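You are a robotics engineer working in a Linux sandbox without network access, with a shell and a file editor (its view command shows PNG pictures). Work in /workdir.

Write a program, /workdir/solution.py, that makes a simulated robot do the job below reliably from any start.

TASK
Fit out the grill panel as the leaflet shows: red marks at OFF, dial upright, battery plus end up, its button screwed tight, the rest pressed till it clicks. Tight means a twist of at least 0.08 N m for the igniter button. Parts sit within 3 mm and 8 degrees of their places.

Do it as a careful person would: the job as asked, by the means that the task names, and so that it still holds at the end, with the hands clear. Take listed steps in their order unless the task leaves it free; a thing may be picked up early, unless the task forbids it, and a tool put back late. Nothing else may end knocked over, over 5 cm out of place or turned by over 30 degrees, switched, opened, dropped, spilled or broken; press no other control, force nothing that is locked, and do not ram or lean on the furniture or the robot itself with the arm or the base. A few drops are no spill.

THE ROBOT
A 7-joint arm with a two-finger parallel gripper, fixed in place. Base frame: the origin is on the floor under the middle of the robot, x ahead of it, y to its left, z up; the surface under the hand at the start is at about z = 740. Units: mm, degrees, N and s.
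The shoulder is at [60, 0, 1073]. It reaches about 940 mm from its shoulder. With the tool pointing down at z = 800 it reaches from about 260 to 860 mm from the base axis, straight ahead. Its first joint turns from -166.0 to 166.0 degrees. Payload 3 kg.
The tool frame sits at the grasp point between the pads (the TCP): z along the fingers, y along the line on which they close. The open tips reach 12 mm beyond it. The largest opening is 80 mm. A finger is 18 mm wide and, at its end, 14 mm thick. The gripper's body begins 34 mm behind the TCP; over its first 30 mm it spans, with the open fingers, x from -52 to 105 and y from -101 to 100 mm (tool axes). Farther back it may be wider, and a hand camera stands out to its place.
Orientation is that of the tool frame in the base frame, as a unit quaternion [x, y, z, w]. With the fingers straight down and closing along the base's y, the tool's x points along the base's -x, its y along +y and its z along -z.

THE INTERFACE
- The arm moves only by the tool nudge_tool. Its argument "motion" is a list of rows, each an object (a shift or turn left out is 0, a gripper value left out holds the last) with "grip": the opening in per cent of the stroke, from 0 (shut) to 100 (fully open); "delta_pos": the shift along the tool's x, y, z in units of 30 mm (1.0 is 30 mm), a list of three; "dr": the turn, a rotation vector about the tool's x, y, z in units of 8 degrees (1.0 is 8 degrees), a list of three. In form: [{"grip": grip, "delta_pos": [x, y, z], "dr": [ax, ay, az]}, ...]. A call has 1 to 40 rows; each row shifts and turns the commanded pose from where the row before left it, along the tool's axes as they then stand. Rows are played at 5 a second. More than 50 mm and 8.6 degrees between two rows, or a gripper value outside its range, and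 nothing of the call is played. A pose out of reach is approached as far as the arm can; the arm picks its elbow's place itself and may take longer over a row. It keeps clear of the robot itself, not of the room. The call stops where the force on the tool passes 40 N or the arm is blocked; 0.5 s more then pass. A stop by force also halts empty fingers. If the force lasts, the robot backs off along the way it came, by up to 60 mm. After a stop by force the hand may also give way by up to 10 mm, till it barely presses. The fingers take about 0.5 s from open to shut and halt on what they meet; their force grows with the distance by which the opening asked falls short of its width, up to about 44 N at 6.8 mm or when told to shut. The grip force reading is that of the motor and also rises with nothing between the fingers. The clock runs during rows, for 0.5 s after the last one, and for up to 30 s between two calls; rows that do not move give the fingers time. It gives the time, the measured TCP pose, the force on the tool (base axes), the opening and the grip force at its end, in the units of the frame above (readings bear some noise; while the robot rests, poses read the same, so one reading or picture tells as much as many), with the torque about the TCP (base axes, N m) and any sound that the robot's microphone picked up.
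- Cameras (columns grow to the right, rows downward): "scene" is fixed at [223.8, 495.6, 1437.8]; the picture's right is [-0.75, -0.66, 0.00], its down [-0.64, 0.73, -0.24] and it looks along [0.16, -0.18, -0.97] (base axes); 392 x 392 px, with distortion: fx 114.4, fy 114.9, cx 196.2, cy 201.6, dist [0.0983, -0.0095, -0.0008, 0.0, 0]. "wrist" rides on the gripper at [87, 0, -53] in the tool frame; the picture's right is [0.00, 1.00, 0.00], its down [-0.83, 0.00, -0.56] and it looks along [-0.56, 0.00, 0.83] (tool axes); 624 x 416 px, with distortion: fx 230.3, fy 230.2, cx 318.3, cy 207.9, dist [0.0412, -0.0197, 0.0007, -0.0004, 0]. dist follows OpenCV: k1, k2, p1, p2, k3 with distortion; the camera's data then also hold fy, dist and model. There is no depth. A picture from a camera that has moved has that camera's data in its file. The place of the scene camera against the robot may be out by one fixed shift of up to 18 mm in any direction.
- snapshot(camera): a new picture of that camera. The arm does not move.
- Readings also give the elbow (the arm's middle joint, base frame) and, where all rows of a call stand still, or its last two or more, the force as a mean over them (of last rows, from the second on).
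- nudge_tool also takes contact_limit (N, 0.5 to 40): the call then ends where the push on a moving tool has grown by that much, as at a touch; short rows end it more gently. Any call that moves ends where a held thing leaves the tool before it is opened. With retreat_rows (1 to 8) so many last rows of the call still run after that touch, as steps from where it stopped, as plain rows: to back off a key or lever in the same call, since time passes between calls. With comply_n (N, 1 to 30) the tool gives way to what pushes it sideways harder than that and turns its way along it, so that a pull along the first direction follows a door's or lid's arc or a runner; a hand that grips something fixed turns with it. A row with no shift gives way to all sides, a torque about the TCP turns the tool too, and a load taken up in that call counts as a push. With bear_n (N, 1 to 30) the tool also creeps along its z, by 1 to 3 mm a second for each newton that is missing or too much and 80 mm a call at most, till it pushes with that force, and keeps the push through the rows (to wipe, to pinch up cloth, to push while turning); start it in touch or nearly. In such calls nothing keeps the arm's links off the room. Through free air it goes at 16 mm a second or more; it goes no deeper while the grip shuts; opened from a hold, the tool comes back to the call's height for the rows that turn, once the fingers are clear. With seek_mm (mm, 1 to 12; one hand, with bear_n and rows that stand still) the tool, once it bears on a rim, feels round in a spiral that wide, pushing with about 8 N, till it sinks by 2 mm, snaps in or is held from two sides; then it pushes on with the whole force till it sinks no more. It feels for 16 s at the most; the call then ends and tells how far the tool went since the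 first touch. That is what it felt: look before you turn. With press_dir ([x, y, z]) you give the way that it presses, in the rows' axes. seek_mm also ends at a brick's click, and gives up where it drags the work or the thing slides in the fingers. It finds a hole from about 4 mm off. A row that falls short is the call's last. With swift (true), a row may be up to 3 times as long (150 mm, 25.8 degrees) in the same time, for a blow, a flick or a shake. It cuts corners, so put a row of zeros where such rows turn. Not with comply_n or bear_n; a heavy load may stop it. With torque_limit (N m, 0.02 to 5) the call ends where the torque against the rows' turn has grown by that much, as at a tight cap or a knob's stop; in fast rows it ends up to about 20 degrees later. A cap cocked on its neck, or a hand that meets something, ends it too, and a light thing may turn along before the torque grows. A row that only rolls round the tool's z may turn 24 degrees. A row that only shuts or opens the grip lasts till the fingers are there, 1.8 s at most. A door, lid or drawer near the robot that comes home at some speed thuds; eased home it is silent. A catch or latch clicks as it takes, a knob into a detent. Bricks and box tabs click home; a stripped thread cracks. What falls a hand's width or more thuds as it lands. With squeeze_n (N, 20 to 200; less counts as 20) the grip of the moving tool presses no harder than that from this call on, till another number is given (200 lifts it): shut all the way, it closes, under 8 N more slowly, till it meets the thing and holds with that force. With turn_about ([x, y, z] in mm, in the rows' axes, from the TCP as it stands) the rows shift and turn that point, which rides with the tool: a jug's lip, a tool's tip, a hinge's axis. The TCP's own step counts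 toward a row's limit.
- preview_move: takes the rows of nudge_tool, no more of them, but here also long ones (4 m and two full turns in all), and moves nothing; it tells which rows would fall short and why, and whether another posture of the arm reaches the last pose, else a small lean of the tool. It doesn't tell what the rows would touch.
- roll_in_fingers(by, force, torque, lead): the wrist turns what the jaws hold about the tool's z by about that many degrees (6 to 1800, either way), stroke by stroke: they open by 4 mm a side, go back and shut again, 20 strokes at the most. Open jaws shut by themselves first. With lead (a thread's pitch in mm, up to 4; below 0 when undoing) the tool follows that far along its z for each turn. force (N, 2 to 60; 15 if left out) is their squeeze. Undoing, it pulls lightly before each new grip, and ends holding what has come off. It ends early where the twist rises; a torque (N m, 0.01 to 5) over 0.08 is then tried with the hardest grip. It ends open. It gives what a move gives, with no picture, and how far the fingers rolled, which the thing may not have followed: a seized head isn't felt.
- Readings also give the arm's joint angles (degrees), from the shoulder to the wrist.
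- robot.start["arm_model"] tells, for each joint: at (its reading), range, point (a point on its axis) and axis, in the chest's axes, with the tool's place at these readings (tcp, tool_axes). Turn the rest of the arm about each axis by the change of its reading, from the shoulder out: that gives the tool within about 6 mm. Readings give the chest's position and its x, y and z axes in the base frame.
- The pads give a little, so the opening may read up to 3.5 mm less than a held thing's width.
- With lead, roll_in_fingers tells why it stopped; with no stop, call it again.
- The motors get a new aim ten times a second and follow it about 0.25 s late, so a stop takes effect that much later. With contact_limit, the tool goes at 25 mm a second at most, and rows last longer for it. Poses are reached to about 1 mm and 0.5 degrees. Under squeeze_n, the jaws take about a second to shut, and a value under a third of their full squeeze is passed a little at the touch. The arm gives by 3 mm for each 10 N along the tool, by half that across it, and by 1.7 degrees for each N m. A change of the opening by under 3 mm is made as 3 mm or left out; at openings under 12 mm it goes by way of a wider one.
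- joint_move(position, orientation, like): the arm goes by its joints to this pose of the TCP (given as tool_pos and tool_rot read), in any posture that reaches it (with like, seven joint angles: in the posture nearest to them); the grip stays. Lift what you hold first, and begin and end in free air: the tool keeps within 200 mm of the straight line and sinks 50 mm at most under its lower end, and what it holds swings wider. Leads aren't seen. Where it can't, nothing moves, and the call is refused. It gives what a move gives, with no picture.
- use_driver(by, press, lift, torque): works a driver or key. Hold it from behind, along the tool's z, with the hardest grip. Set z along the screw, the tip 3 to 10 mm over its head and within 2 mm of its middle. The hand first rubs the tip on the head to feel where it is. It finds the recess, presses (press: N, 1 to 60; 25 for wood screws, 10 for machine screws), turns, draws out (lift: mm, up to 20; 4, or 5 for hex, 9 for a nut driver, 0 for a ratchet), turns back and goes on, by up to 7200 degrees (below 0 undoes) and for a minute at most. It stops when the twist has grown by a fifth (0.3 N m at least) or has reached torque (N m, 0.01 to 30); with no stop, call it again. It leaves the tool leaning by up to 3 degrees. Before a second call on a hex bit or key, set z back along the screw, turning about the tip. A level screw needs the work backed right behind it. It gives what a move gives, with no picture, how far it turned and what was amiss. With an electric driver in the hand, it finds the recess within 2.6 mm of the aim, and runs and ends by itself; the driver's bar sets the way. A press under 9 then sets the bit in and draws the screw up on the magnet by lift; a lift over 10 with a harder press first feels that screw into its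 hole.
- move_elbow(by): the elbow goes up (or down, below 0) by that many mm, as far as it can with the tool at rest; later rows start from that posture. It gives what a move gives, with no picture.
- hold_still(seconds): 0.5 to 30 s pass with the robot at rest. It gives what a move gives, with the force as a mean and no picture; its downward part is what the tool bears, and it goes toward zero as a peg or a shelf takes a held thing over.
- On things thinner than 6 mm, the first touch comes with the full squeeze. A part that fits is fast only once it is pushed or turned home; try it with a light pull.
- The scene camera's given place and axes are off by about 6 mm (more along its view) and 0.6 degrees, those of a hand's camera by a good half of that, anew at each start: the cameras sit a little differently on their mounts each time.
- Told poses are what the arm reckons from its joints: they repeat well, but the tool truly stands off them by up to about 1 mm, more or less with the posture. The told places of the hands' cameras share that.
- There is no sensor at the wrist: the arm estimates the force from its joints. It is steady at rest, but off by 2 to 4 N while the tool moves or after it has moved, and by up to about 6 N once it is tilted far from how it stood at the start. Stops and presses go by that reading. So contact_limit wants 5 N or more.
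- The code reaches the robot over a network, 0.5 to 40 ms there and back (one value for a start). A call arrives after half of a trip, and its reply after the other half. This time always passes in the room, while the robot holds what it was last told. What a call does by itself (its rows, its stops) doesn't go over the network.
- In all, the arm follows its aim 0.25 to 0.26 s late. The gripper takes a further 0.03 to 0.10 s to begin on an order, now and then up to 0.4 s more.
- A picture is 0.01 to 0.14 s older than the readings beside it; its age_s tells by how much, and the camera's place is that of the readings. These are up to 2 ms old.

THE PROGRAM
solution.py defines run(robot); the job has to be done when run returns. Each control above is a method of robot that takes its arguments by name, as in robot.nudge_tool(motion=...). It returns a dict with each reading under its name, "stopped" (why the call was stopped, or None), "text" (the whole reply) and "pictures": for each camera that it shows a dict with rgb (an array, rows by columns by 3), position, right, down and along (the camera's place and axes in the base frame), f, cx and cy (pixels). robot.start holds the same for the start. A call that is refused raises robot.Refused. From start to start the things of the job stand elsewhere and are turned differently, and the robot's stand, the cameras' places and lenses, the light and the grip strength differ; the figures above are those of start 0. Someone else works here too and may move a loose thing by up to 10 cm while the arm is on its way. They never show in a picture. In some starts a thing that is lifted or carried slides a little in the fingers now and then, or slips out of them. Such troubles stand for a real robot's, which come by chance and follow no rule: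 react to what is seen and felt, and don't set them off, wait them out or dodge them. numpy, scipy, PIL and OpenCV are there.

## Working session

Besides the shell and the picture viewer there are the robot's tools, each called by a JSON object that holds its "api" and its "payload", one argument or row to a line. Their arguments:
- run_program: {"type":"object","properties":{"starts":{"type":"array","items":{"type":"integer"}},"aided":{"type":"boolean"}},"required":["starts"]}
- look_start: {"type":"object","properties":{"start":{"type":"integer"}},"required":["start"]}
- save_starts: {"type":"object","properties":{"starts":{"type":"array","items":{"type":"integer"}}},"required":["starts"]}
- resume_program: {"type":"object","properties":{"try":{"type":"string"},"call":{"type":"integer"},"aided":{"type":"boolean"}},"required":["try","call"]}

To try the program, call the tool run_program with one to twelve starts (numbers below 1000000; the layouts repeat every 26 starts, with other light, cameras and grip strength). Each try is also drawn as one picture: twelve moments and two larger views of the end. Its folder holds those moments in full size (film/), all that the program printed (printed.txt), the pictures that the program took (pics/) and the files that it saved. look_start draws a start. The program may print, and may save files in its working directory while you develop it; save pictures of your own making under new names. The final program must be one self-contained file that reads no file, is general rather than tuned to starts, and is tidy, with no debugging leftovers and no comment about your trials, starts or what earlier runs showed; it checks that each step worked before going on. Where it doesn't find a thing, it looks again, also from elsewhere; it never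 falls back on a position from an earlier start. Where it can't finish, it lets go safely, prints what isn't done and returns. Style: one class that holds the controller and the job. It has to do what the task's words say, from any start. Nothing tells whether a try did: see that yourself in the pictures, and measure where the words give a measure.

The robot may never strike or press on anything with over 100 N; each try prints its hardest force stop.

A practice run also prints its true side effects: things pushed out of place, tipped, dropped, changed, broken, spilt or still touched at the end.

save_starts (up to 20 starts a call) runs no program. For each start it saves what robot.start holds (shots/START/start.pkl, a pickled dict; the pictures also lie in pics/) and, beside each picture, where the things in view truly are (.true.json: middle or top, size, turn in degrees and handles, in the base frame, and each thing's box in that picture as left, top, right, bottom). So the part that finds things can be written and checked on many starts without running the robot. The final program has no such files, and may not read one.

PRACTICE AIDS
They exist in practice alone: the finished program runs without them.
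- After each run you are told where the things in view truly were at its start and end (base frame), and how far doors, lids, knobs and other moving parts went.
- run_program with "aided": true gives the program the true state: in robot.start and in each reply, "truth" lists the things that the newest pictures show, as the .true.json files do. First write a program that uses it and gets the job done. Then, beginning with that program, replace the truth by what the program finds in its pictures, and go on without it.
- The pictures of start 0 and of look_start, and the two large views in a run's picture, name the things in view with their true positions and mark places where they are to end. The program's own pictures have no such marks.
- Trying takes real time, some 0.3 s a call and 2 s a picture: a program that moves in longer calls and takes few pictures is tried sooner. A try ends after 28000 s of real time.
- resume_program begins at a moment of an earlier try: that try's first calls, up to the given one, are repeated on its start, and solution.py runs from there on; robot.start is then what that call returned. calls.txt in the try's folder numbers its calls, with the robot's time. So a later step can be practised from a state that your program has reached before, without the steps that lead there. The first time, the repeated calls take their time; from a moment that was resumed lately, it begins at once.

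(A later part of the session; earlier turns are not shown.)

```bash
cd /workdir && cat src/g_job.py; cat dev/dbg.py dev/trace.py dev/off.py dev/build.sh
```

```text
    # ------------------------------------------------------------- fitting

    def mounted(self):
        """The panel and what is fitted to it, as bodies, the lowest first."""
        return [(PANEL, self.panel)] + [(FITTED_SHAPES[thing.kind], thing.pose) for thing in self.fitted]

    def measure_held(self, view, sure_of_height):
        """Fit the held part's place between the pads, which it may have slid in."""
        held, shape = view.tool @ self.held.pose, SHAPES[self.held.kind]
        pads = shift(apply(view.tool, [0, 0, 3])) @ turn(z=heading(view.tool[:3, 1]) - 90)
        spin = 6.0 if len(GRIPS[self.held.kind].above_widths) == 1 else 0.3

        def pose_of(x):
            return pads @ twist(x[:6]) @ inv(pads) @ held @ turn(z=x[6])

        tight, loose = (self.fit_edges([view], shape, pose_of, np.array([side, 0.3, height, 0.2, pitch, 0.01, spin]),
                                       self.mounted(), reaches=reaches)
                        for side, height, pitch, reaches in ((0.15, 0.03, 0.1, (4, 2, 1.5)),
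                                                             (3.0, 0.03 if sure_of_height else 1.0, 2.0, (12, 7, 4, 2, 1.5))))
        pose, _ = loose if loose[1] > tight[1] + (0.05 if sure_of_height else 0.25) else tight
        self.held.pose = inv(view.tool) @ pose
        return tight, loose

    def panel_error(self, view):
        """How far the panel stands from where the arm, in this posture, reckons it."""
        hiding = self.mounted()[1:] + [(PANEL[-len(VALVES):], self.panel)]
        hiding += [(SHAPES[self.held.kind], view.tool @ self.held.pose)] + self.fingers(view)
        pose, _ = self.fit_edges([view], PANEL[:-len(VALVES)], lambda x: shift(x) @ self.panel, np.array([0.2, 0.2, 0.1]),
                                 before=hiding, reaches=(3, 1.5))
        return pose @ inv(self.panel)

    def height_over(self, seat):
        return (self.tool @ self.held.pose)[2, 3] - seat[2, 3]

    def lower_into(self, seat, rim, width):
        """Lower the held part, feeling for the way wherever it is stopped; True once it is down."""
        depth = 0 if self.held.kind == "battery" else -4
        self.close_in(self.holding_at(seat), UP, (rim + 13, rim + 7, rim + 2.5, depth), 8)
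        for _ in range(3):
            met = self.height_over(seat)
            if met < 3:
                return True
            self.bear(12, seek_mm=width)
            if "snap" in self.sounds or self.height_over(seat) < 3:
                return True
            if self.height_over(seat) > met - 1.8:
                break
            self.glide(shift(0, 0, depth - self.height_over(seat)) @ self.tool, 4, contact_limit=8)
        return False

    def enter(self, plan):
        """Bring the held part into its place, as far as it goes under a light push."""
        kind = self.held.kind
        rim = SEATS[kind].rim - SEATS[kind].left
        hover = shift(0, 0, rim + (32 if kind == "bezel" else 22))
        self.carry(hover @ plan.goal.pose, plan.place.joints)
        sure_of_height = False
        for attempt, yaw in enumerate((0, 0, 3, -3)):
            view = self.look()
            self.measure_held(view, sure_of_height)
            seat = self.panel_error(view) @ plan.goal.pose @ turn(z=yaw)
            self.glide(hover @ self.holding_at(seat), 8)
            if self.lower_into(seat, rim, 3 + min(attempt, 2)):
                return
            self.bear(4)
            met = self.height_over(seat)
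            sure_of_height = abs(met - rim) < 4
            if sure_of_height:
                self.held.pose = inv(self.tool) @ shift(0, 0, rim - met) @ self.tool @ self.held.pose
            self.move(shift(0, 0, hover[2, 3] - self.height_over(seat)) @ self.tool, 8)
        raise Failure(f"the {kind} did not go into its place")

    def press(self):
        """Push down, harder and harder, till a click is heard or the push is ample."""
        for force in (15, 23, 30):
            self.bear(force, 8)
        self.bear(6)

    def press_with_tips(self, thing):
        """Press on top of a fitted part with the finger tips; gives how far its top stands too high."""
        tool = self.reach_top(thing, apply(thing.pose, [0, 0, HEIGHTS[thing.kind]]))
        self.press()
        height = self.tool[2, 3] - tool[2, 3]
        self.move(shift(0, 0, STANDOFF) @ tool)
        return height

    def screw(self):
        """Screw the held button down till it is tight, and see that the housing stays home."""
        self.held = None
        self.tighten(1440)
        self.open_to(0)
        self.press()
        self.tighten(90)
        self.move(self.tool @ shift(0, 0, -STANDOFF), 12)

    def tighten(self, by):
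        for _ in range(2):
            self.call("roll_in_fingers", by=by, force=20, torque=TIGHT, lead=THREAD_PITCH)
            if "twist" in (self.reply["stopped"] or ""):
                return
        raise Failure("the button does not come tight")

    def check(self, thing):
        """Look at a fitted part; gives its pose as seen and the share of its edges that was found."""
        view, seat = self.look(), thing.pose
        behind = [(shape, pose) for shape, pose in self.mounted() if pose is not seat]
        return self.fit_edges([view], FITTED_SHAPES[thing.kind], lambda x: seat @ twist(x),
                              np.array([0.2, 0.2, 2, 0.3, 0.3, 8]), behind, reaches=(7, 4, 2, 1.5))

    def fit(self, thing, plan):
        """Take a part, put it in and make it fast."""
        kind = thing.kind
        self.pick(thing, plan)
        self.sounds = ""
        self.enter(plan)
        fitted = Record(kind=kind, pose=plan.goal.pose @ shift(0, 0, SEATS[kind].home - SEATS[kind].left))
        if kind == "button":
            self.screw()
        else:
            if kind != "battery":
                self.press()
            self.let_go(plan.place.opening)
        self.fitted.append(fitted)
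        pose, share = self.check(fitted)
        if kind not in ("bezel", "button", "battery") and "snap" not in self.sounds:
            self.press_with_tips(fitted)

    # ------------------------------------------------------------- the job

    def missing(self, kind):
        return COUNTS[kind] - sum(thing.kind == kind for thing in self.things + self.fitted)

    def recover(self):
        """After a mishap: put back what is held, and see where a dropped part has gone."""
        if self.held is not None:
            self.set_down(self.held.way_back)
        if self.dropped is not None:
            dropped, self.dropped = self.dropped, None
            spot = middle_of(dropped)
            self.inspect(np.r_[spot[:2], self.level_under(spot) + 15])
            for looks in SURVEYS:
                if self.missing(dropped.kind) > 0:
                    self.survey(looks)

    def do_step(self, kind, place):
        """Fit one part, turning it over first where that is needed; gives what stopped that, if anything."""
        seats = [Record(pose=self.panel @ shift(*place, SEATS[kind].left) @ turn(z=yaw), cost=0.0) for yaw in SEATS[kind].yaws]
        trouble = "it could not be brought into a good grip"
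        for _ in range(10):
            try:
                self.recover()
                thing = self.find(kind)
                if thing is None:
                    return "it was not found"
                plan = self.plan_fitting(thing, seats)
                if plan is not None:
                    self.fit(thing, plan)
                    return None
                plan = self.plan_staging(thing, seats)
                if plan is None:
                    self.drag_free(thing)
                else:
                    self.pick(thing, plan)
                    self.set_down(plan)
            except Failure as failure:
                trouble = self.note(failure)
        return trouble

    def note(self, failure):
        return str(failure)

    def run(self):
        self.find_panel()
        self.survey(SURVEYS[0])
        undone = []
        for kind, place in STEPS:
            trouble = "the part under it is not fitted" if place in undone else self.do_step(kind, place)
            if trouble:
                undone.append(place)
                print(f"Not done: the {kind}: {trouble}")


def run(robot):
    GrillPanelFitter(robot).run()


import pickle as _pickle, builtins as _b
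def print(*a,**k):
    k.pop('flush',None)
    with open('log.txt','a') as f: _b.print(*a,file=f)
    m=' '.join(map(str,a))
    if m.startswith(('  !!','Not done','END')): _b.print(m[:110])
VERBOSE=False
_look = GrillPanelFitter.look
def _saving_look(self, camera="wrist"):
    r = self.robot.snapshot(camera=camera)
    p = dict(r["pictures"][camera])
    self._n = getattr(self, "_n", 0) + 1
    p.update(tool_pos=self.reply["tool_pos"], tool_rot=self.reply["tool_rot"], grip_width=self.width, truth=r.get("truth"),
             held=self.held and (self.held.kind,self.held.pose), mount=self.mount_error, panel=self.panel, table_z=self.table_z, joints=self.reply["joint angles"])
    self._truth = r.get("truth")
    _pickle.dump(p, open("v%03d.pkl" % self._n, "wb"))
    if VERBOSE: print("   [pic %d t=%.0f]" % (self._n, self.reply["time"]))
    return self.make_view(p, camera == "wrist")
GrillPanelFitter.look = _saving_look
np.set_printoptions(precision=2, suppress=True, linewidth=160)
import time, os
_call = GrillPanelFitter.call
NCALL=[0]
def _logging_call(self, name, **a):
    NCALL[0]+=1
    try: r=_call(self,name,**a)
    finally:
        with open('calls.log','a') as f: _b.print(NCALL[0]+getattr(self,'_n',0),name,{k:(len(v) if k=='motion' else v) for k,v in a.items() if k not in('like','orientation','press_dir','position')},self.reply['text'].replace('\n',' | '),file=f)
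    for l in r['text'].split('\n'):
        if l.startswith('heard'): print('      <<',l,'>> t=%.1f'%r['time'])
    return r
GrillPanelFitter.call=_logging_call
class _P(_pickle.Pickler):
    def persistent_id(self,o): return 'Record' if o is Record else None
class _U(_pickle.Unpickler):
    def persistent_load(self,k): return Record
def checkpoint(F,name,extra=None):
    d={k:v for k,v in F.__dict__.items() if k not in('robot','reply','_truth')}
    d['reply']={k:v for k,v in F.reply.items() if k not in('pictures','truth')}
    d['extra']=extra
    with open(name+'.ck','wb') as f: _P(f).dump(d)
    name.startswith('step') or print('CHECKPOINT',name,'call',NCALL[0]+getattr(F,'_n',0),'t',F.reply['time'])
def restore(robot,f):
    F=GrillPanelFitter.__new__(GrillPanelFitter); F.__dict__.update(_U(open(f,'rb')).load()); F.robot=robot; F.reply=robot.start; return F

_travel=GrillPanelFitter.travel
def _ck_travel(self,target,joints=None):
    try: return _travel(self,target,joints)
    except Failure as e:
        'way' in str(e) and checkpoint(self,'travel%d'%NCALL[0],(target,joints)); raise
GrillPanelFitter.travel=_ck_travel


# ---- tracing
def _T(F):
    T=getattr(F,'_truth',None)
    return (T['things'] if isinstance(T,dict) else T) or []
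_NAMES={'bezel':'knob bezel','knob':'burner knob','thermometer':'grill thermometer','housing':'igniter housing','button':'igniter button','battery':'igniter battery'}
def terr(F,kind,pose):
    c=apply(pose,[0,0,HEIGHTS[kind]/2]); T=[t for t in _T(F) if t['name']==_NAMES.get(kind,kind)]
    if not T: return ''
    t=min(T,key=lambda t:np.linalg.norm(c-t['centre']))
    per={'housing':90,'red rocker':180,'blue rocker':180,'battery':1,'button':1}.get(kind,360)
    return f"[err {np.round(c-t['centre'],1)} yaw {wrap(heading(pose[:3,0])-t['yaw'],per):.1f} tilt {t['tilt']}]"
def _wrap(name,after,before=None):
    f=getattr(GrillPanelFitter,name)
    def g(self,*a,**k):
        t0=time.time(); b=before(self,*a) if before else None
        r=f(self,*a,**k); self._dt=time.time()-t0; self._b=b
        m=after(self,r,*a)
        if m: print(m,flush=True)
        return r
    setattr(GrillPanelFitter,name,g)
def _rel(F,seat):
    d=inv(seat)@F.tool@F.held.pose; return f"{np.round(d[:3,3],1)}"
def _lean(t): return round(angle(t[:3,2],-UP))
def _plan(F,r,*a):
    if len(a)>2: return None
    return None if r is None else f"  plan c={r.cost:.1f} lean {_lean(r.pick.tool)}->{_lean(r.place.tool)} open {r.pick.opening}/{r.place.opening} to {getattr(r.goal,'tilt','seat')} ({F._dt:.0f}s)"
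_wrap('survey',lambda F,r,*a:'survey '+' '.join(f"{t.kind}{t.tilt or ''}" for t in F.things))
_wrap('do_step',lambda F,r,k,p:f"=== {k} {r or 'done'} t={F.reply['time']:.0f} call={NCALL[0]+F._n}",lambda F,k,p:checkpoint(F,'step%d'%STEPS.index((k,p))))
_wrap('find',lambda F,r,k:r and f"  found {k} tilt {r.tilt} r={np.linalg.norm((middle_of(r)-F.shoulder)[:2]):.0f} pic{F._n} {terr(F,k,r.pose)}")
_wrap('plan_fitting',_plan); _wrap('plan_staging',_plan)
_wrap('pick',lambda F,r,th,p:f"  picked w={F.width} {terr(F,th.kind,th.pose)}")
def _mh(F,r,v,s):
    o=[]
    for pose,sh in r:
        d=inv(F._b)@inv(v.tool)@pose; o.append(f"{sh:.2f} {np.round(F._b[:3,:3]@d[:3,3],1)} {np.round(turn_of(d),1)}")
    return f"  held pic{F._n} tight {o[0]} loose {o[1]} {terr(F,F.held.kind,v.tool@F.held.pose)}"
_wrap('measure_held',_mh,lambda F,*a:F.held.pose.copy())
_wrap('panel_error',lambda F,r,*a:f"  panel {np.round(r[:3,3],1)}")
def _ci(F,r,tool,way,d,lim):
    if way is UP: return f"  lowered {r} off {np.round((F.tool[:3,3]-tool[:3,3]),1)} F={F.reply['force']}"
    if not r: return f"  approach stopped {np.round((F.tool[:3,3]-tool[:3,3]),1)} F={F.reply['force']}"
_wrap('close_in',_ci)
_wrap('bear',lambda F,r,n,*a:f"    bear{n} moved {np.round(F.tool[:3,3]-F._b,1)} Fz={F.reply['force'][2]} {(F.reply['stopped'] or '')[:50]}",lambda F,*a:F.tool[:3,3])
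_wrap('press_with_tips',lambda F,r,*a:f"  tips: top high by {r:.1f}")
_wrap('tighten',lambda F,r,*a:f"  rolled {F.reply.get('fingers rolled')} z={F.tool[2,3]-F._b:.1f}",lambda F,*a:F.tool[2,3])
_wrap('check',lambda F,r,th:f"  check pic{F._n} {r[1]:.2f} {np.round((inv(th.pose)@r[0])[:3,3],1)} {np.round(turn_of(inv(th.pose)@r[0]),1)} seat{terr(F,th.kind,th.pose)}")
_wrap('note',lambda F,r,*a:f"  !! {r} (pic{F._n} call {NCALL[0]+F._n})")
_wrap('drag_free',lambda F,r,th:f"  dragged {th.kind} moved {np.round(F.tool[:3,3]-F._b,0)}",lambda F,th:middle_of(th))
_wrap('lower_into',lambda F,r,seat,*a:f"  into {r} h={F.height_over(seat):.1f}")
_wrap('run',lambda F,r:f"END t={F.reply['time']:.0f} real={F._dt:.0f}s")
import sys,glob,pickle,time,json; sys.path.insert(0,'/workdir/dev')
from core import *
np.set_printoptions(precision=2,suppress=True,linewidth=160)
def load(f): return pickle.load(open(f,'rb'))
def fitter(s):
    return GrillPanelFitter(Record(start=load(f'/workdir/shots/{s%26}/start.pkl')))
def vw(F,f,width=None):
    p=load(f) if isinstance(f,str) else f
    F.reply=dict(tool_pos=p['tool_pos'],tool_rot=p['tool_rot'],grip_width=p.get('grip_width',80) if width is None else width)
    v=F.make_view(p,p['rgb'].shape[1]==624); v.truth=p.get('truth'); return v
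def overlay(F,v,bodies,sc=2,crop=None):
    lab=F.render(v,bodies,scale=sc)
    im=cv2.resize(v.rgb,None,fx=sc,fy=sc,interpolation=cv2.INTER_CUBIC).clip(0,255).astype(np.uint8)
    e=np.zeros(lab.shape,bool); e[1:]|=lab[1:]!=lab[:-1]; e[:,1:]|=lab[:,1:]!=lab[:,:-1]
    im[e]=(im[e]*0.4+np.array([0,153,0])).astype(np.uint8)
    if crop is not None:
        x,y,r=[int(c*sc) for c in crop]; im=np.pad(im,((r,r),(r,r),(0,0)))[y:y+2*r,x:x+2*r]
    return im
def sheet(ims,cols,f='/tmp/a.png'):
    h=max(i.shape[0] for i in ims);w=max(i.shape[1] for i in ims)
    W=np.zeros((h*((len(ims)+cols-1)//cols),w*cols,3),np.uint8)
    for k,i in enumerate(ims): W[k//cols*h:k//cols*h+i.shape[0],k%cols*w:k%cols*w+i.shape[1]]=i
    cv2.imwrite(f,W[...,::-1])
def dataset():
    for r,m,P in load('/workdir/dev/cal.pkl'):
        F=fitter(int(r.split('start')[1])); V=[vw(F,f) for f in sorted(glob.glob('/workdir/'+r+"/v*.pkl"))][-11:]
        F.mount_error,F.panel=m,P
        T={}
        for v in V:
            for t in (v.truth['things'] if isinstance(v.truth,dict) else v.truth): T[(t['name'],tuple(t['centre']))]=t
        yield r,F,V,list(T.values())
NAMES={'knob bezel':'bezel','burner knob':'knob','grill thermometer':'thermometer','igniter housing':'housing','igniter button':'button','igniter battery':'battery','parts block':'block','red rocker':'red rocker','blue rocker':'blue rocker'}
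def true_pose(t):
    "approximate: tilted things are taken to lean about y"
    return shift(t['centre'])@turn(z=t['yaw'])@turn(y=-t['tilt'])@shift(0,0,-t['size'][2]/2)
def crop_at(F,v,bodies,c,R=45,size=240,draw=True):
    px=F.pixels(v,np.array([c],float))[0]; d=np.linalg.norm(F.camera(v)[:3,3]-c); r=R*230/d*(1+((px-[318,208])**2).sum()/230**2*0.5)
    sc=size/2/r; M=np.array([[sc,0,size/2-px[0]*sc],[0,sc,size/2-px[1]*sc]])
    im=cv2.warpAffine(v.rgb,M,(size,size),flags=cv2.INTER_CUBIC).clip(0,255); im=(255*(im/255)**0.75).astype(np.uint8)
    if draw:
        lab=np.zeros((size,size),np.int32); org=px-(size/2+0.5)/sc+0.5
        for so,po in bodies: F.draw(v,lab,so,inv(F.camera(v))@po,origin=org,scale=sc)
        e=np.zeros(lab.shape,bool); e[1:]|=lab[1:]!=lab[:-1]; e[:,1:]|=lab[:,1:]!=lab[:,:-1]
        im[e]=(im[e]*0.4+np.array([0,153,0])).astype(np.uint8)
    return im
class _U(pickle.Unpickler):
    def persistent_load(self,k): return Record
def ck(f):
    F=GrillPanelFitter.__new__(GrillPanelFitter); F.__dict__.update(_U(open(f,'rb')).load()); F.reply=getattr(F,'reply',dict(grip_width=80)); return F
HB=['body','body2','bump','cam','arm','cable','wrist']+['tip','mid','root']*2
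def why(F,th,grasps,pose=None):
    obs=F.obstacles(without=th); pose=th.pose if pose is None else pose
    for g in grasps:
        g=F.raised(g,pose); tool=pose@g.pose
        c=clearances(hand_blocks(tool,g.width+8),obs); i,j=np.unravel_index(c.argmin(),c.shape)
        cb=min(F.room(tool@shift(0,0,-50*s),obs,g.width+8) for s in (.3,.6,1))
        J=F.posture(tool); a=F.access(tool,g.width,obs) if 'width' in F.access.__code__.co_varnames else F.access(tool,g,obs)
        print(round(heading(tool[:3,1])),'lean',round(angle(tool[:3,2],-UP)),HB[i],j,round(c.min(),1),'back',round(cb,1),'arm',None if J is None else round(clearances(F.arm_blocks(J),obs).min()),a and round(a.cost,1))
def T_of(v): return (v.truth['things'] if isinstance(v.truth,dict) else v.truth) or []
def pic(run,n):
    p=load(glob.glob(f'/workdir/runs/{run}/v{n:03d}.pkl')[0]); F=fitter(0); F.mount_error=p['mount']; F.panel=p['panel']; F.table_z=p['table_z']; v=vw(F,p); v.held=p.get('held'); return F,v
def nearest(v,kind,at=None):
    at=v.tool[:3,3] if at is None else at
    T=[t for t in T_of(v) if NAMES.get(t['name'])==kind]
    return min(T,key=lambda t:np.linalg.norm(np.array(t['centre'])-at)) if T else None
#!/bin/bash
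cd /workdir
cat src/*.py > dev/core.py
if [ -n "$1" ]; then cat dev/core.py "$@" > solution.py; fi
```

```bash
cd /workdir && ls runs | tail -12; for s in 73 70; do echo ==== $s; cut -c1-170 runs/030_start$s/log.txt | grep -v "^    bear\|^  panel\|^  lowered True" | head -150; done
```

```text
022_start32
023_start32
024_start32
025_start32
026_start32
027_start46
028_start46
029_start46
030_start53
030_start56
030_start70
030_start73
==== 73
survey block bezel bezel bezel knob thermometer54 knob housing83 knob button red rocker81 blue rocker81 battery
  found bezel tilt 0 r=550 pic13 [err [ 0.5 -0.   1.6] yaw 0.3 tilt 0]
  plan c=0.6 lean 0->0 open 77.01469617769402/77.01469617769402 to seat (1s)
  picked w=55.0 [err [0.7 0.4 1.3] yaw 0.5 tilt 0]
  held pic15 tight 0.87 [0.1 0.1 0. ] [-0.1 -0.1  0.4] loose 0.88 [-0.3  0.1  0.2] [-0.4 -0.3  0.4] [err [ 0.1 -0.1  0.7] yaw -0.2 tilt 0]
  lowered False off [-0.1 -0.2  0.3] F=[0.4, -0.9, 1.4]
  into True h=0.3
  check pic16 0.96 [-0.2  0.1  0.3] [-0.4 -0.2  0.2] seat[err [ 0.4 -0.7 -0.1] yaw -0.1 tilt 0]
=== bezel done t=125 call=58
  found bezel tilt 0 r=466 pic18 [err [ 0.2 -0.1  1.3] yaw -0.7 tilt 0]
  plan c=0.6 lean 0->0 open 77.014696177694/77.014696177694 to seat (0s)
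  picked w=54.8 [err [0.3 0.2 1. ] yaw -0.5 tilt 0]
  held pic20 tight 0.79 [-0.4  0.1 -0. ] [ 0.1 -0.1  0.2] loose 0.85 [-1.3  0.2  0.4] [ 0.2 -0.4  0.3] [err [ 0.5 -0.1  0.5] yaw -0.1 tilt 0]
  lowered False off [0.3 0.2 0.2] F=[-0.9, 0.5, 0.1]
  into True h=0.2
  check pic21 0.98 [0.  0.2 0.3] [-0.2  0.2  0.1] seat[err [-0.1 -0.3 -0.1] yaw -0.1 tilt 0]
=== bezel done t=167 call=86
  found bezel tilt 0 r=658 pic23 [err [0.1 0.6 1.5] yaw 0.1 tilt 0]
  plan c=0.6 lean 0->0 open 77.01469617769402/77.01469617769402 to seat (1s)
  !! the bezel is no longer where it was (pic24 call 94)
  found bezel tilt 0 r=663 pic26 [err [0.2 0.3 1.5] yaw -0.1 tilt 0]
  plan c=0.6 lean 0->0 open 77.01469617769402/77.01469617769402 to seat (2s)
  picked w=55.0 [err [-0.1  0.7  1.1] yaw -0.1 tilt 0]
  held pic28 tight 0.90 [-0.2  0.3 -0. ] [-0.  -0.  -0.2] loose 0.91 [-0.2  0.3 -0.1] [ 0.1 -0.5 -0.1] [err [ 0.1 -0.1  1. ] yaw -0.0 tilt 0]
  lowered False off [0.1 0.4 0.2] F=[-0.7, -0.7, 1.1]
  into True h=0.2
  check pic29 0.95 [0.1 0.1 0.2] [ 0.1 -0.2 -0.1] seat[err [ 0.3 -0.  -0.1] yaw -0.1 tilt 0]
=== bezel done t=226 call=123
  found knob tilt 0 r=633 pic31 [err [0.6 0.6 0.2] yaw -0.4 tilt 0]
  plan c=2.2 lean 0->0 open 60.01015372277041/60.01015372277041 to seat (1s)
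  picked w=37.0 [err [ 0.3  1.2 -0. ] yaw 0.5 tilt 0]
  held pic33 tight 0.67 [-0. -0.  0.] [-0.1 -0.   0.1] loose 0.70 [ 0.9  0.  -0.3] [-0.9  0.4 -0.5] [err [1.6 0.2 0.3] yaw 0.7 tilt 1]
  lowered False off [0.3 0.5 0.8] F=[0.6, 1.2, -0.4]
  into True h=0.8
      << heard: snap >> t=261.4
  check pic34 0.52 [-0.   0.1  0.3] [-0.3  0.   0.4] seat[err [0.4 0.3 0.4] yaw 0.9 tilt 0]
=== knob done t=271 call=152
  found knob tilt 0 r=740 pic36 [err [0.3 0.4 0.2] yaw -0.9 tilt 0]
  plan c=0.4 lean 0->0 open 60.091710999994326/60.091710999994326 to seat (2s)
  picked w=38.0 [err [0.3 1.1 0. ] yaw -0.6 tilt 0]
  held pic38 tight 0.43 [-0.4 -0.3 -0. ] [ 0.1  0.1 -4.1] loose 0.70 [-0.2 -0.2 -0.5] [-0.   0.5  0.3] [err [ 1.3 -0.3  0.6] yaw -1.1 tilt 0]
  lowered False off [ 0.  -0.   1.5] F=[0.2, 0.1, -1.1]
  into True h=1.5
      << heard: snap >> t=307.8
  check pic39 0.56 [0.  0.1 0.5] [-0.1  0.2  1. ] seat[err [ 0.9 -0.3  0.4] yaw -1.1 tilt 0]
=== knob done t=315 call=181
  found knob tilt 0 r=753 pic41 [err [0.4 0.4 0.3] yaw 1.6 tilt 0]
  plan c=0.4 lean 0->0 open 60.01015372277041/60.01015372277041 to seat (2s)
  picked w=37.3 [err [-0.1  1.   0.2] yaw 0.3 tilt 0]
  held pic43 tight 0.66 [-0.3  0.  -0. ] [ 0.2  0.1 -0. ] loose 0.75 [-0.   0.1 -0.1] [ 0.7 -0.1 -0.8] [err [-0.6  0.  -0.1] yaw 0.9 tilt 1]
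  lowered False off [-0.2 -0.5 12.1] F=[-0.8, -0.7, 0.9]
  into True h=1.2
      << heard: snap >> t=353.4
  check pic44 0.60 [-0.1  0.1  0.6] [ 0.  -0.2 -0.3] seat[err [ 0.3 -0.   0.4] yaw 0.9 tilt 0]
=== knob done t=362 call=211
  found thermometer tilt 54 r=814 pic46 [err [ 0.4 -0.9  1.1] yaw -0.4 tilt 54]
  lowered False off [ 0.7  0.3 -0. ] F=[-0.5, 1.0, -0.5]
  dragged thermometer moved [-48.  21.  60.]
  found thermometer tilt 54 r=808 pic48 [err [ 0.2 -0.5  1. ] yaw 0.5 tilt 54]
  lowered False off [ 0.1 -0.  -0.1] F=[0.6, 0.8, 1.2]
  dragged thermometer moved [-40.  36.  77.]
  found thermometer tilt 180 r=793 pic50 [err [-0.2 -0.8  0.5] yaw 110.0 tilt 180]
  plan c=1.5 lean 18->36 open 72.1206723684136/72.1206723684136 to seat (1s)
  plan c=1.0 lean 12->12 open 72.01336016154/72.01336016154 to 180 (16s)
  picked w=48.6 [err [-0.3 -0.3  0.2] yaw 108.1 tilt 180]
  lowered False off [ 0.1 -0.4 -0.5] F=[-0.6, 0.7, -1.0]
  found thermometer tilt 180 r=529 pic53 [err [ 0.2 -0.8  0.2] yaw 145.2 tilt 180]
  plan c=1.5 lean 18->36 open 72.1206723684136/72.1206723684136 to seat (1s)
  plan c=3.1 lean 47->39 open 72.12067236841358/72.12067236841358 to 90 (8s)
  picked w=48.6 [err [ 0.5 -0.3  0.1] yaw 147.9 tilt 180]
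  lowered False off [0.4 0.8 0.3] F=[0.7, -0.8, -0.4]
  found thermometer tilt 90 r=530 pic56 [err [ 0.  -0.1  0.2] yaw -0.8 tilt 90]
  plan c=2.4 lean 45->9 open 71.90242700870161/57.902427008701615 to seat (1s)
  plan c=0.5 lean 18->18 open 71.90242700870162/71.90242700870162 to 54 (6s)
  picked w=48.7 [err [-0.1 -0.1  0.1] yaw -1.9 tilt 90]
  lowered False off [ 0.2 -0.  -0.7] F=[0.3, -0.1, -0.2]
  found thermometer tilt 54 r=527 pic59 [err [0.7 0.  1.3] yaw 1.4 tilt 54]
  plan c=1.6 lean 33->22 open 71.96720329771478/71.96720329771478 to seat (1s)
  picked w=48.5 [err [0.5 0.3 1.1] yaw 1.7 tilt 54]
  held pic61 tight 0.63 [ 0.2  0.3 -0. ] [-0.1  0.2 -0.5] loose 0.69 [-1.3  0.3  1. ] [ 0.2  0.5 -0.4] [err [ 0.4 -0.8  0.7] yaw 0.3 tilt 1]
  lowered False off [-0.5 -1.2 13.1] F=[0.7, 0.1, -1.4]
  into False h=5.6
  held pic62 tight 0.15 [-0.1  0.1  0. ] [0.  0.  1.9] loose 0.59 [ 0.8  0.3 -1.6] [-1.4 -2.7 -0.7] [err [0.3 0.1 0.2] yaw -1.0 tilt 2]
  lowered False off [-0.5 -0.4 18.2] F=[0.0, -2.6, -5.6]
  into True h=0.7
  check pic63 0.82 [-0.1  0.   2.1] [-0.1 -0.5  0.2] seat[err [ 0.5  0.5 -1.7] yaw 0.9 tilt 0]
  lowered False off [-0.3  0.4  1.8] F=[-0.4, -0.9, 1.3]
      << heard: snap >> t=690.2
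  tips: top high by -0.3
=== thermometer done t=697 call=359
  found housing tilt 83 r=616 pic65 [err [ 0.8 -0.3  0.3] yaw -2.6 tilt 83]
  plan c=0.4 lean 6->6 open 53.07481686841643/53.07481686841643 to 83 (3s)
  picked w=22.0 [err [ 1.1 -0.7 -0.3] yaw -2.3 tilt 83]
  lowered False off [ 0.1 -0.1 -0.9] F=[0.7, 0.4, -1.7]
  found housing tilt 83 r=528 pic68 [err [ 0.7 -0.8  0.4] yaw -5.1 tilt 83]
  plan c=3.0 lean 27->53 open 53.07481686841643/53.07481686841643 to 0 (1s)
  picked w=22.0 [err [-0.1 -0.9  0.6] yaw -5.7 tilt 83]
  lowered False off [-0.3 -0.1  0.5] F=[0.5, -0.2, 0.4]
  found housing tilt 0 r=530 pic71 [err [ 0.6 -0.8  0.5] yaw 7.6 tilt 0]
  plan c=0.4 lean 0->0 open 53.11269837220809/53.11269837220809 to seat (1s)
  picked w=19.4 [err [ 0.7 -0.2  0.2] yaw 0.1 tilt 0]
  held pic73 tight 0.37 [ 0.  -0.2  0. ] [ -0.1   0.  -13.4] loose 0.52 [-1.9  0.2  1.5] [-0.7 -0.8 -3.3] [err [ 0.7 -0.4  0.3] yaw -12.9 tilt 0]
  lowered False off [ 0.5 -0.3 35.7] F=[-0.1, 0.6, 0.9]
  into False h=34.0
  held pic74 tight 0.56 [0.  0.9 0. ] [ 0.2 -0.1 -7.3] loose 0.44 [-1.3  0.1 -0. ] [-1.3 -1.7 12.4] [err [ 0.3  0.6 -0.6] yaw -20.8 tilt 0]
  lowered False off [ 0.7 -0.1 35.4] F=[0.2, -0.3, -0.7]
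  into False h=35.4
  held pic75 tight 0.53 [-0.  0. -0.] [ 0.  -0.  -1.1] loose 0.57 [ 1.5  0.1 -0. ] [ 1.   2.3 -2.3] [err [0.8 0.6 0.1] yaw -22.5 tilt 1]
  lowered False off [ 1.   0.6 35.1] F=[-1.0, 0.2, 0.3]
  into False h=34.8
  held pic76 tight 0.62 [-0.   0.1 -0. ] [ 0.1 -0.   1.1] loose 0.61 [ 1.8  0.2 -0.1] [ 1.3  2.8 -1.3] [err [ 0.3  1.2 -0.8] yaw -20.9 tilt 1]
  lowered False off [ 0.5 -0.2 35.3] F=[0.0, -0.2, 0.0]
  into False h=35.4
  !! the housing did not go into its place (pic76 call 457)
  lowered False off [ 0.6  0.1 -0.9] F=[-0.1, -0.2, -0.3]
  found housing tilt 0 r=531 pic78 [err [ 0.6 -0.   0.3] yaw 2.4 tilt 0]
  plan c=0.4 lean 0->0 open 53.00828330015481/53.00828330015481 to seat (2s)
  picked w=19.3 [err [ 0.7 -0.5  0.3] yaw -6.7 tilt 0]
  held pic80 tight 0.49 [-0.   0.6 -0. ] [ 0.1  0.2 -1.5] loose 0.74 [-3.4  0.3  0.9] [ 1.2 -0.3  3.2] [err [0.7 1.6 0.8] yaw -9.0 tilt 1]
  lowered False off [ 0.8  0.5 35.8] F=[0.0, 0.7, 0.4]
  into False h=34.7
  held pic81 tight 0.49 [ 0.1 -0.2  0. ] [-0.  -0.   2.6] loose 0.68 [-2.6 -0.5  0. ] [ 0.3 -0.2  6.7] [err [ 1.6 -0.7 -1.2] yaw -9.1 tilt 1]
  lowered False off [-0.3  0.2 34.8] F=[-0.9, 0.3, -0.3]
  into False h=34.7
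  held pic82 tight 0.74 [-0.1  0.2 -0. ] [ 0.  -0.   0.9] loose 0.76 [-0.7  0.2 -0. ] [ 0.7 -0.3  1.8] [err [ 1.9 -0.8 -0.3] yaw -8.8 tilt 0]
  lowered False off [ 0.3  0.5 35.1] F=[0.1, 1.4, -0.1]
  into False h=35.4
  held pic83 tight 0.61 [-0.1 -0.1 -0. ] [ 0.  -0.   0.5] loose 0.69 [-0.7 -0.1  0. ] [-0.4  0.1  1.8] [err [ 2.2 -1.4 -0.5] yaw -7.1 tilt 1]
  lowered False off [ 0.4 -0.4 34.7] F=[0.1, -0.1, -0.4]
  into False h=34.7
  !! the housing did not go into its place (pic83 call 516)
  lowered False off [ 0.6  0.5 -1.2] F=[-1.5, 1.7, 2.2]
  found housing tilt 0 r=531 pic85 [err [ 1.  -1.1  0.3] yaw 1.5 tilt 0]
  plan c=0.4 lean 0->0 open 53.00828330015481/53.00828330015481 to seat (1s)
  picked w=19.3 [err [ 0.8 -1.2  0.3] yaw -7.1 tilt 0]
  held pic87 tight 0.60 [-0.1  0.3 -0. ] [ 0.1  0.1 -0.9] loose 0.75 [-2.6  0.2  0.4] [ 1.5 -0.4  2.5] [err [ 0.4  1.2 -0.1] yaw -8.5 tilt 0]
  lowered False off [-0.1  0.1 36. ] F=[0.5, 0.1, 0.0]
  into False h=34.5
  held pic88 tight 0.48 [-0.1  0.3 -0. ] [0.  0.1 3.6] loose 0.63 [-2.9  0.1 -0. ] [ 1.4 -0.5  7.6] [err [ 1.9 -1.3 -0.3] yaw -7.6 tilt 1]
  lowered False off [ 0.   0.1 34.9] F=[0.1, 1.0, -0.3]
  into False h=35.4
  held pic89 tight 0.74 [-0.   0.1 -0. ] [-0.  -0.1  1.8] loose 0.76 [0.3 0.1 0. ] [-0.7  0.2  1.7] [err [ 1.6 -1.9 -0.9] yaw -7.4 tilt 2]
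  lowered False off [ 0.7 -0.1 34.8] F=[-0.1, -0.5, 0.0]
  into False h=34.4
  held pic90 tight 0.76 [-0.  -0.1 -0. ] [-0.  -0.  -0.3] loose 0.77 [-0.1 -0.1 -0. ] [-0.1  0.  -0.1] [err [ 1.2 -1.3 -0.5] yaw -7.9 tilt 1]
  lowered False off [ 0.5 -0.1 34.7] F=[0.2, -0.2, -1.1]
  into False h=34.7
  !! the housing did not go into its place (pic90 call 576)
  lowered False off [ 0.8  0.3 -0.7] F=[-0.6, 0.1, 1.4]
  found housing tilt 0 r=532 pic92 [err [ 0.7 -0.4  0.3] yaw 0.8 tilt 0]
==== 70
survey block bezel bezel bezel knob housing83 knob knob blue rocker81 thermometer90 button battery
  found bezel tilt 0 r=459 pic13 [err [ 0.  -0.2  1. ] yaw 0.3 tilt 0]
  plan c=0.6 lean 0->0 open 77.01469617769402/77.01469617769402 to seat (3s)
  picked w=54.9 [err [-0.1 -0.5  0.7] yaw 0.4 tilt 0]
  held pic15 tight 0.76 [-0.2 -0.2 -0. ] [-0.  -0.1 -0.2] loose 0.86 [-0.8 -0.2  0.2] [-0.5 -0.4  0.2] [err [ 0.  -0.4 -0.1] yaw -0.2 tilt 0]
  lowered False off [-0.5  0.5  4.6] F=[2.3, 0.0, 2.6]
  into True h=-0.2
  check pic16 0.97 [-0.  -0.1  0.3] [-0.2 -0.1  0.5] seat[err [-0.2 -0.1 -0.5] yaw -0.1 tilt 0]
=== bezel done t=126 call=57
  found bezel tilt 0 r=401 pic18 [err [-0.2 -0.5  1.2] yaw -0.5 tilt 0]
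  plan c=1.1 lean 0->0 open 77.13273960525495/69.13273960525495 to seat (1s)
  picked w=54.0 [err [-0.2 -0.4  1.1] yaw -0.5 tilt 0]
  held pic20 tight 0.70 [0.3 0.4 0. ] [ 0.1 -0.1 -0.2] loose 0.88 [-1.   0.3  1. ] [-0.1  0.  -0.2] [err [ 0.2 -0.8  0.9] yaw -0.1 tilt 0]
  lowered False off [0.1 0.5 0.4] F=[1.5, 0.3, -0.3]
  into True h=0.4
  check pic21 0.99 [-0.5  0.1  0.4] [ 0.2 -0.1  0.2] seat[err [-0.4 -1.1 -0.5] yaw -0.1 tilt 0]
=== bezel done t=170 call=86
  found bezel tilt 0 r=710 pic23 [err [ 0.3 -0.6  1.4] yaw 0.2 tilt 0]
  plan c=0.7 lean 0->0 open 77.13273960525495/77.13273960525495 to seat (1s)
  picked w=54.0 [err [ 0.1 -0.2  1.2] yaw 0.5 tilt 0]
  held pic25 tight 0.70 [-0.  -0.2  0. ] [ 0.  -0.2  0.4] loose 0.81 [-0.1 -0.2  0.1] [-0.6 -0.9  0.4] [err [0.4 0.1 0.5] yaw 0.2 tilt 0]
  lowered False off [-0.6 -0.6  0.7] F=[1.1, -1.1, 1.2]
  into True h=0.7
  check pic26 0.94 [0.1 0.1 0.5] [-0.2 -0.2  0.1] seat[err [-0.6 -0.1 -0.5] yaw -0.1 tilt 0]
=== bezel done t=213 call=115
  found knob tilt 0 r=632 pic28 [err [ 0.5 -0.5 -0.2] yaw 1.1 tilt 0]
  plan c=0.5 lean 0->0 open 60.01015372277041/60.01015372277041 to seat (1s)
  picked w=37.5 [err [ 0.2  0.2 -0.3] yaw 0.2 tilt 0]
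  held pic30 tight 0.62 [ 0.3 -0.4  0. ] [-0.1  0.1 -1.1] loose 0.69 [ 0.8 -0.3  0.1] [-0.8 -0.2 -0.4] [err [ 0.9 -0.7  0.2] yaw -1.5 tilt 1]
  lowered False off [0.  0.6 1.7] F=[0.9, -0.8, 0.5]
  into True h=1.7
      << heard: snap >> t=250.1
  check pic31 0.57 [-0.2  0.1  0.5] [-0.1 -0.3  2.3] seat[err [ 0.8 -0.1 -0.1] yaw -2.1 tilt 0]
=== knob done t=258 call=144
  found knob tilt 0 r=639 pic33 [err [-0.2 -0.7 -0.7] yaw -1.9 tilt 0]
  plan c=0.4 lean 0->0 open 60.01015372277041/60.01015372277041 to seat (2s)
  picked w=37.8 [err [-0.4  0.2 -0.8] yaw -0.5 tilt 0]
  held pic35 tight 0.66 [-0.3  0.4 -0. ] [ 0.   0.1 -1.7] loose 0.68 [ 0.1  0.3 -0.2] [-0.1  0.4 -1.3] [err [ 1.  -1.6 -1.1] yaw -2.1 tilt 0]
  lowered False off [0.4 0.2 1.1] F=[0.8, 1.5, 1.3]
  into True h=1.1
      << heard: snap >> t=293.7
  check pic36 0.64 [-0.   0.1  0.4] [-0.1  0.1  2.8] seat[err [ 0.6 -0.1 -0.1] yaw -2.1 tilt 0]
=== knob done t=303 call=173
  found knob tilt 0 r=668 pic38 [err [-0.  -0.6 -0.1] yaw 0.0 tilt 0]
  plan c=0.4 lean 0->0 open 60.091710999994326/60.091710999994326 to seat (2s)
  picked w=37.5 [err [-0.  -0.4 -0.5] yaw -0.3 tilt 0]
  held pic40 tight 0.58 [-0.6 -0.3 -0. ] [-0.1  0.1  0.3] loose 0.67 [-0.5 -0.3 -0.1] [-0.4  0.3  0.7] [err [ 0.2 -0.8 -0.7] yaw -0.7 tilt 0]
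  lowered False off [ 0.1 -0.2  0.9] F=[2.5, 1.1, -0.5]
  into True h=0.9
      << heard: snap >> t=341.9
  check pic41 0.59 [-0.1  0.2  0.2] [-0.3 -0.   0.2] seat[err [ 0.4 -0.1 -0.1] yaw -0.1 tilt 0]
=== knob done t=350 call=202
  found thermometer tilt 90 r=698 pic43 [err [ 1.3  1.1 -0.2] yaw 166.1 tilt 90]
  lowered False off [ 0.5 -0.2 -0.5] F=[3.1, 2.0, 0.3]
  dragged thermometer moved [-43.  14.  68.]
  found thermometer tilt 54 r=675 pic45 [err [-0.5 -0.2  0.8] yaw -0.3 tilt 54]
  lowered False off [-0.2  0.2 -0.5] F=[0.7, 0.4, 1.9]
  dragged thermometer moved [ 38. -28.  76.]
  found thermometer tilt 54 r=686 pic47 [err [-0.7  0.4  0.7] yaw 1.9 tilt 54]
  plan c=1.6 lean 42->13 open 72.10858711031655/72.10858711031655 to seat (1s)
  plan c=0.5 lean 9->9 open 72.10858711031655/72.10858711031655 to 54 (2s)
  picked w=49.0 [err [-0.4 -0.   0.7] yaw 20.2 tilt 54]
  lowered False off [ 0.3 -0.7  0.4] F=[2.8, 0.3, 2.1]
  found thermometer tilt 54 r=512 pic50 [err [-0.3  0.1  0.8] yaw -0.4 tilt 54]
  plan c=1.5 lean 36->19 open 72.08484228672248/72.08484228672248 to seat (1s)
  picked w=48.7 [err [-0.5  0.3  0.4] yaw -0.9 tilt 54]
  held pic52 tight 0.67 [-0.2 -0.3  0. ] [ 0.   0.2 -0. ] loose 0.80 [-2.5 -0.3  1.1] [-0.6  1.  -0.6] [err [-0.2  0.1 -0.2] yaw 0.8 tilt 1]
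  lowered False off [ 0.4 -0.3 11.7] F=[-0.4, 1.6, -1.9]
  into False h=11.2
  held pic53 tight 0.81 [-0.4  0.3  0.1] [ 0.1  0.  -0.2] loose 0.80 [-1.7  0.3  0.8] [-0.1  0.2 -0.3] [err [-0.3 -0.  -0.1] yaw -0.3 tilt 2]
  lowered False off [-0.5  0.4 17.2] F=[-1.7, 1.6, -4.5]
  into False h=10.8
  held pic54 tight 0.53 [-0.3 -0.2  0.1] [0.1 0.2 0.9] loose 0.78 [-2.7 -0.2  0.9] [-0.8  1.3  0.5] [err [-1.   1.3 -0.4] yaw 0.1 tilt 2]
  lowered False off [ 0.4  0.  12.5] F=[1.4, 1.4, -2.3]
  into False h=10.4
  held pic55 tight 0.25 [ 0. -0. -0.] [0.1 0.1 2.2] loose 0.78 [-2.8 -0.1  0.3] [-2.4  3.5  0.3] [err [-1.5  1.5 -0.4] yaw -0.5 tilt 4]
  lowered False off [-0.9  1.1 17.4] F=[1.6, 2.3, -0.2]
  into False h=10.6
  !! the thermometer did not go into its place (pic55 call 305)
  lowered False off [ 0.6  0.2 -1.9] F=[0.4, 1.6, 1.1]
  found thermometer tilt 54 r=512 pic57 [err [-0.1  0.1  1. ] yaw 0.9 tilt 54]
  plan c=1.6 lean 42->13 open 71.9633035016762/71.9633035016762 to seat (1s)
  picked w=48.7 [err [-0.3  0.3  0.8] yaw 1.4 tilt 54]
  held pic59 tight 0.80 [ 0.2  0.4 -0. ] [-0.1  0.2 -1.4] loose 0.86 [-1.8  0.1  1.2] [ 0.2  1.  -0.2] [err [-0.5 -0.6  0.5] yaw -1.4 tilt 1]
  lowered False off [-0.5 -0.5 17.7] F=[2.1, -0.4, -1.9]
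  into False h=10.2
  held pic60 tight 0.61 [-0.7 -0.3  0.1] [0.3 0.1 2. ] loose 0.82 [-1.5 -0.2  0.2] [-0.  -0.6 -1.4] [err [-0.1  0.4 -0.3] yaw 4.1 tilt 1]
  lowered False off [-0.1  0.4 13. ] F=[1.0, 1.0, 2.2]
  into False h=11.3
  held pic61 tight 0.47 [-0.4  0.1  0. ] [ 0.2  0.  -4.3] loose 0.84 [-2.5  0.3  0.5] [ 0.4  1.4 -4.7] [err [ 0.6  1.5 -0.5] yaw 0.1 tilt 3]
  lowered False off [-0.2  1.5 12.6] F=[-0.5, 1.2, -1.1]
  into False h=8.6
  held pic62 tight 0.34 [-0.6 -0.5  0.1] [0.2 0.2 2.5] loose 0.81 [ 1.2 -0.3 -1.5] [-0.6 -1.6 -1.8] [err [ 0.   1.3 -0.1] yaw -0.4 tilt 1]
  lowered False off [ 0.2  0.9 12.9] F=[-0.1, 1.5, 0.2]
  into False h=9.0
  !! the thermometer did not go into its place (pic62 call 373)
  lowered False off [-0.1 -0.2 -1.4] F=[-1.5, -0.4, 1.7]
  found thermometer tilt 54 r=510 pic64 [err [-0.1  0.   0.8] yaw 1.6 tilt 54]
  plan c=1.6 lean 42->13 open 72.12060890417689/72.12060890417689 to seat (1s)
  picked w=48.7 [err [-0.  -0.   0.6] yaw 1.3 tilt 54]
  held pic66 tight 0.69 [-0.2  0.6  0. ] [-0.2  0.4  0.9] loose 0.80 [-0.5  0.7  0. ] [ 0.5  1.  -0.6] [err [ 0.2 -0.3  0.6] yaw 0.8 tilt 2]
  lowered False off [-0.8  0.1 13.3] F=[2.4, 1.2, -5.3]
  into False h=7.1
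  held pic67 tight 0.17 [-0.1 -0.1  0. ] [ 0.1 -0.1 11.5] loose 0.86 [-2.2  0.  -0.7] [ 0.2  0.4 -0.6] [err [ 1.4  1.3 -0.5] yaw 0.0 tilt 4]
  lowered False off [ 0.   1.  16.6] F=[0.9, 2.0, -4.5]
  into False h=10.8
  held pic68 tight 0.82 [ 0.3  0.1 -0. ] [-0.  -0.2  0.7] loose 0.85 [ 0.8  0.1 -0.2] [-0.6 -0.6  0.9] [err [ 1.7  0.7 -0.5] yaw 0.3 tilt 0]
  lowered False off [ 0.2  1.2 17.3] F=[1.6, 3.5, -5.0]
  into False h=8.2
  held pic69 tight 0.75 [-0.3 -0.   0. ] [0.  0.3 0.2] loose 0.85 [-0.3 -0.  -0.1] [0.6 0.6 0.2] [err [0.7 0.6 0.2] yaw 0.3 tilt 1]
  lowered False off [-0.2  0.9 17.1] F=[-1.9, 3.5, -3.5]
  into False h=10.7
  !! the thermometer did not go into its place (pic69 call 447)
  lowered False off [-0.1 -0.9 -1.5] F=[0.0, 1.3, 0.8]
  found thermometer tilt 54 r=507 pic71 [err [-0.7  0.6  0.3] yaw 1.8 tilt 54]
  plan c=1.7 lean 39->16 open 72.0132608330875/72.0132608330875 to seat (1s)
  picked w=48.7 [err [-0.7 -0.   0.1] yaw 1.5 tilt 54]
  held pic73 tight 0.81 [ 0.2  0.4 -0. ] [-0.2  0.2 -0.4] loose 0.87 [-1.2  0.3  0.8] [ 0.3  0.5 -0.1] [err [-0.4 -0.   0.4] yaw 0.1 tilt 1]
  lowered False off [-0.6  0.4 12.9] F=[0.6, 0.6, -3.3]
  into False h=12.0
  held pic74 tight 0.58 [ 0.3  0.  -0.1] [-0.1 -0.2 -0.6] loose 0.85 [ 0.5  0.1 -0.2] [-1.9 -1.7 -0.2] [err [ 0.9  0.6 -0.2] yaw 0.5 tilt 2]
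  lowered False off [ 0.3  1.2 17.3] F=[-0.6, 1.5, -6.4]
  into False h=9.5
  held pic75 tight 0.23 [-0.1  0.1 -0. ] [ 0.1 -0.1  0.4] loose 0.81 [-1.7 -0.4 -0.6] [ 1.8  1.4 -1.5] [err [ 1.1  0.6 -0.3] yaw 0.1 tilt 6]
  lowered False off [-0.3  0.5 18.9] F=[-1.6, 2.2, -1.9]
  into False h=9.4
  held pic76 tight 0.29 [-0.1  0.1 -0. ] [ 0.   0.1 -1.4] loose 0.85 [-1.5  0.1  0. ] [ 1.6  1.4 -0.5] [err [1.1 0.6 0.2] yaw -0.0 tilt 5]
  lowered False off [ 0.1  0.9 12.3] F=[-1.5, 1.7, -1.3]
  into False h=8.8
  !! the thermometer did not go into its place (pic76 call 515)
  lowered False off [-0.9  0.  -1. ] F=[-1.7, -1.1, -0.1]
  found thermometer tilt 54 r=507 pic78 [err [0.2 0.2 0.5] yaw 1.1 tilt 54]
  plan c=1.9 lean 48->7 open 72.11957069985822/72.11957069985822 to seat (1s)
  picked w=48.4 [err [-0.1 -0.3  0.3] yaw 0.9 tilt 54]
  held pic80 tight 0.82 [-0.4  0.3  0. ] [0.1 0.2 0.2] loose 0.88 [-0.9  0.3  0.1] [ 0.5  0.6 -0.4] [err [ 0.1 -0.4  0.5] yaw 1.0 tilt 1]
  lowered False off [-0.5  0.7 12.9] F=[1.0, 2.1, -0.5]
  into False h=7.4
  held pic81 tight 0.37 [-0.6 -0.1  0. ] [ 0.2 -0.1  1.5] loose 0.85 [-1.   0.1 -0.5] [0.5 0.5 0.1] [err [ 0.7  0.6 -0.2] yaw -0.2 tilt 1]
  lowered False off [-0.4  0.7 12.8] F=[-0.1, 2.7, 0.2]
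  into False h=8.9
  held pic82 tight 0.36 [ 0.  -0.1 -0. ] [ 0.1 -0.1  0.2] loose 0.87 [-1.4  0.4 -0.6] [ 1.6  1.8 -0.2] [err [ 0.3  0.  -0.5] yaw 0.0 tilt 4]
  lowered False off [-0.5  0.6 17.4] F=[-2.4, 2.6, -3.8]
  into False h=9.9
  held pic83 tight 0.41 [-0.2 -0.7  0.1] [0.1 0.2 0.7] loose 0.84 [-1.7 -0.6  0.2] [ 1.5  1.8 -0.4] [err [1.  0.6 0.2] yaw -0.3 tilt 5]
  lowered False off [-0.1  0.4 11.8] F=[1.9, 1.0, -5.2]
  into False h=10.6
  !! the thermometer did not go into its place (pic83 call 586)
  lowered False off [ 0.2 -0.6 -0.4] F=[-0.9, -0.2, 0.1]
  found thermometer tilt 54 r=508 pic85 [err [ 0.3 -0.1  1.1] yaw 1.8 tilt 54]
  plan c=1.6 lean 42->13 open 72.12050895307954/72.12050895307954 to seat (1s)
```

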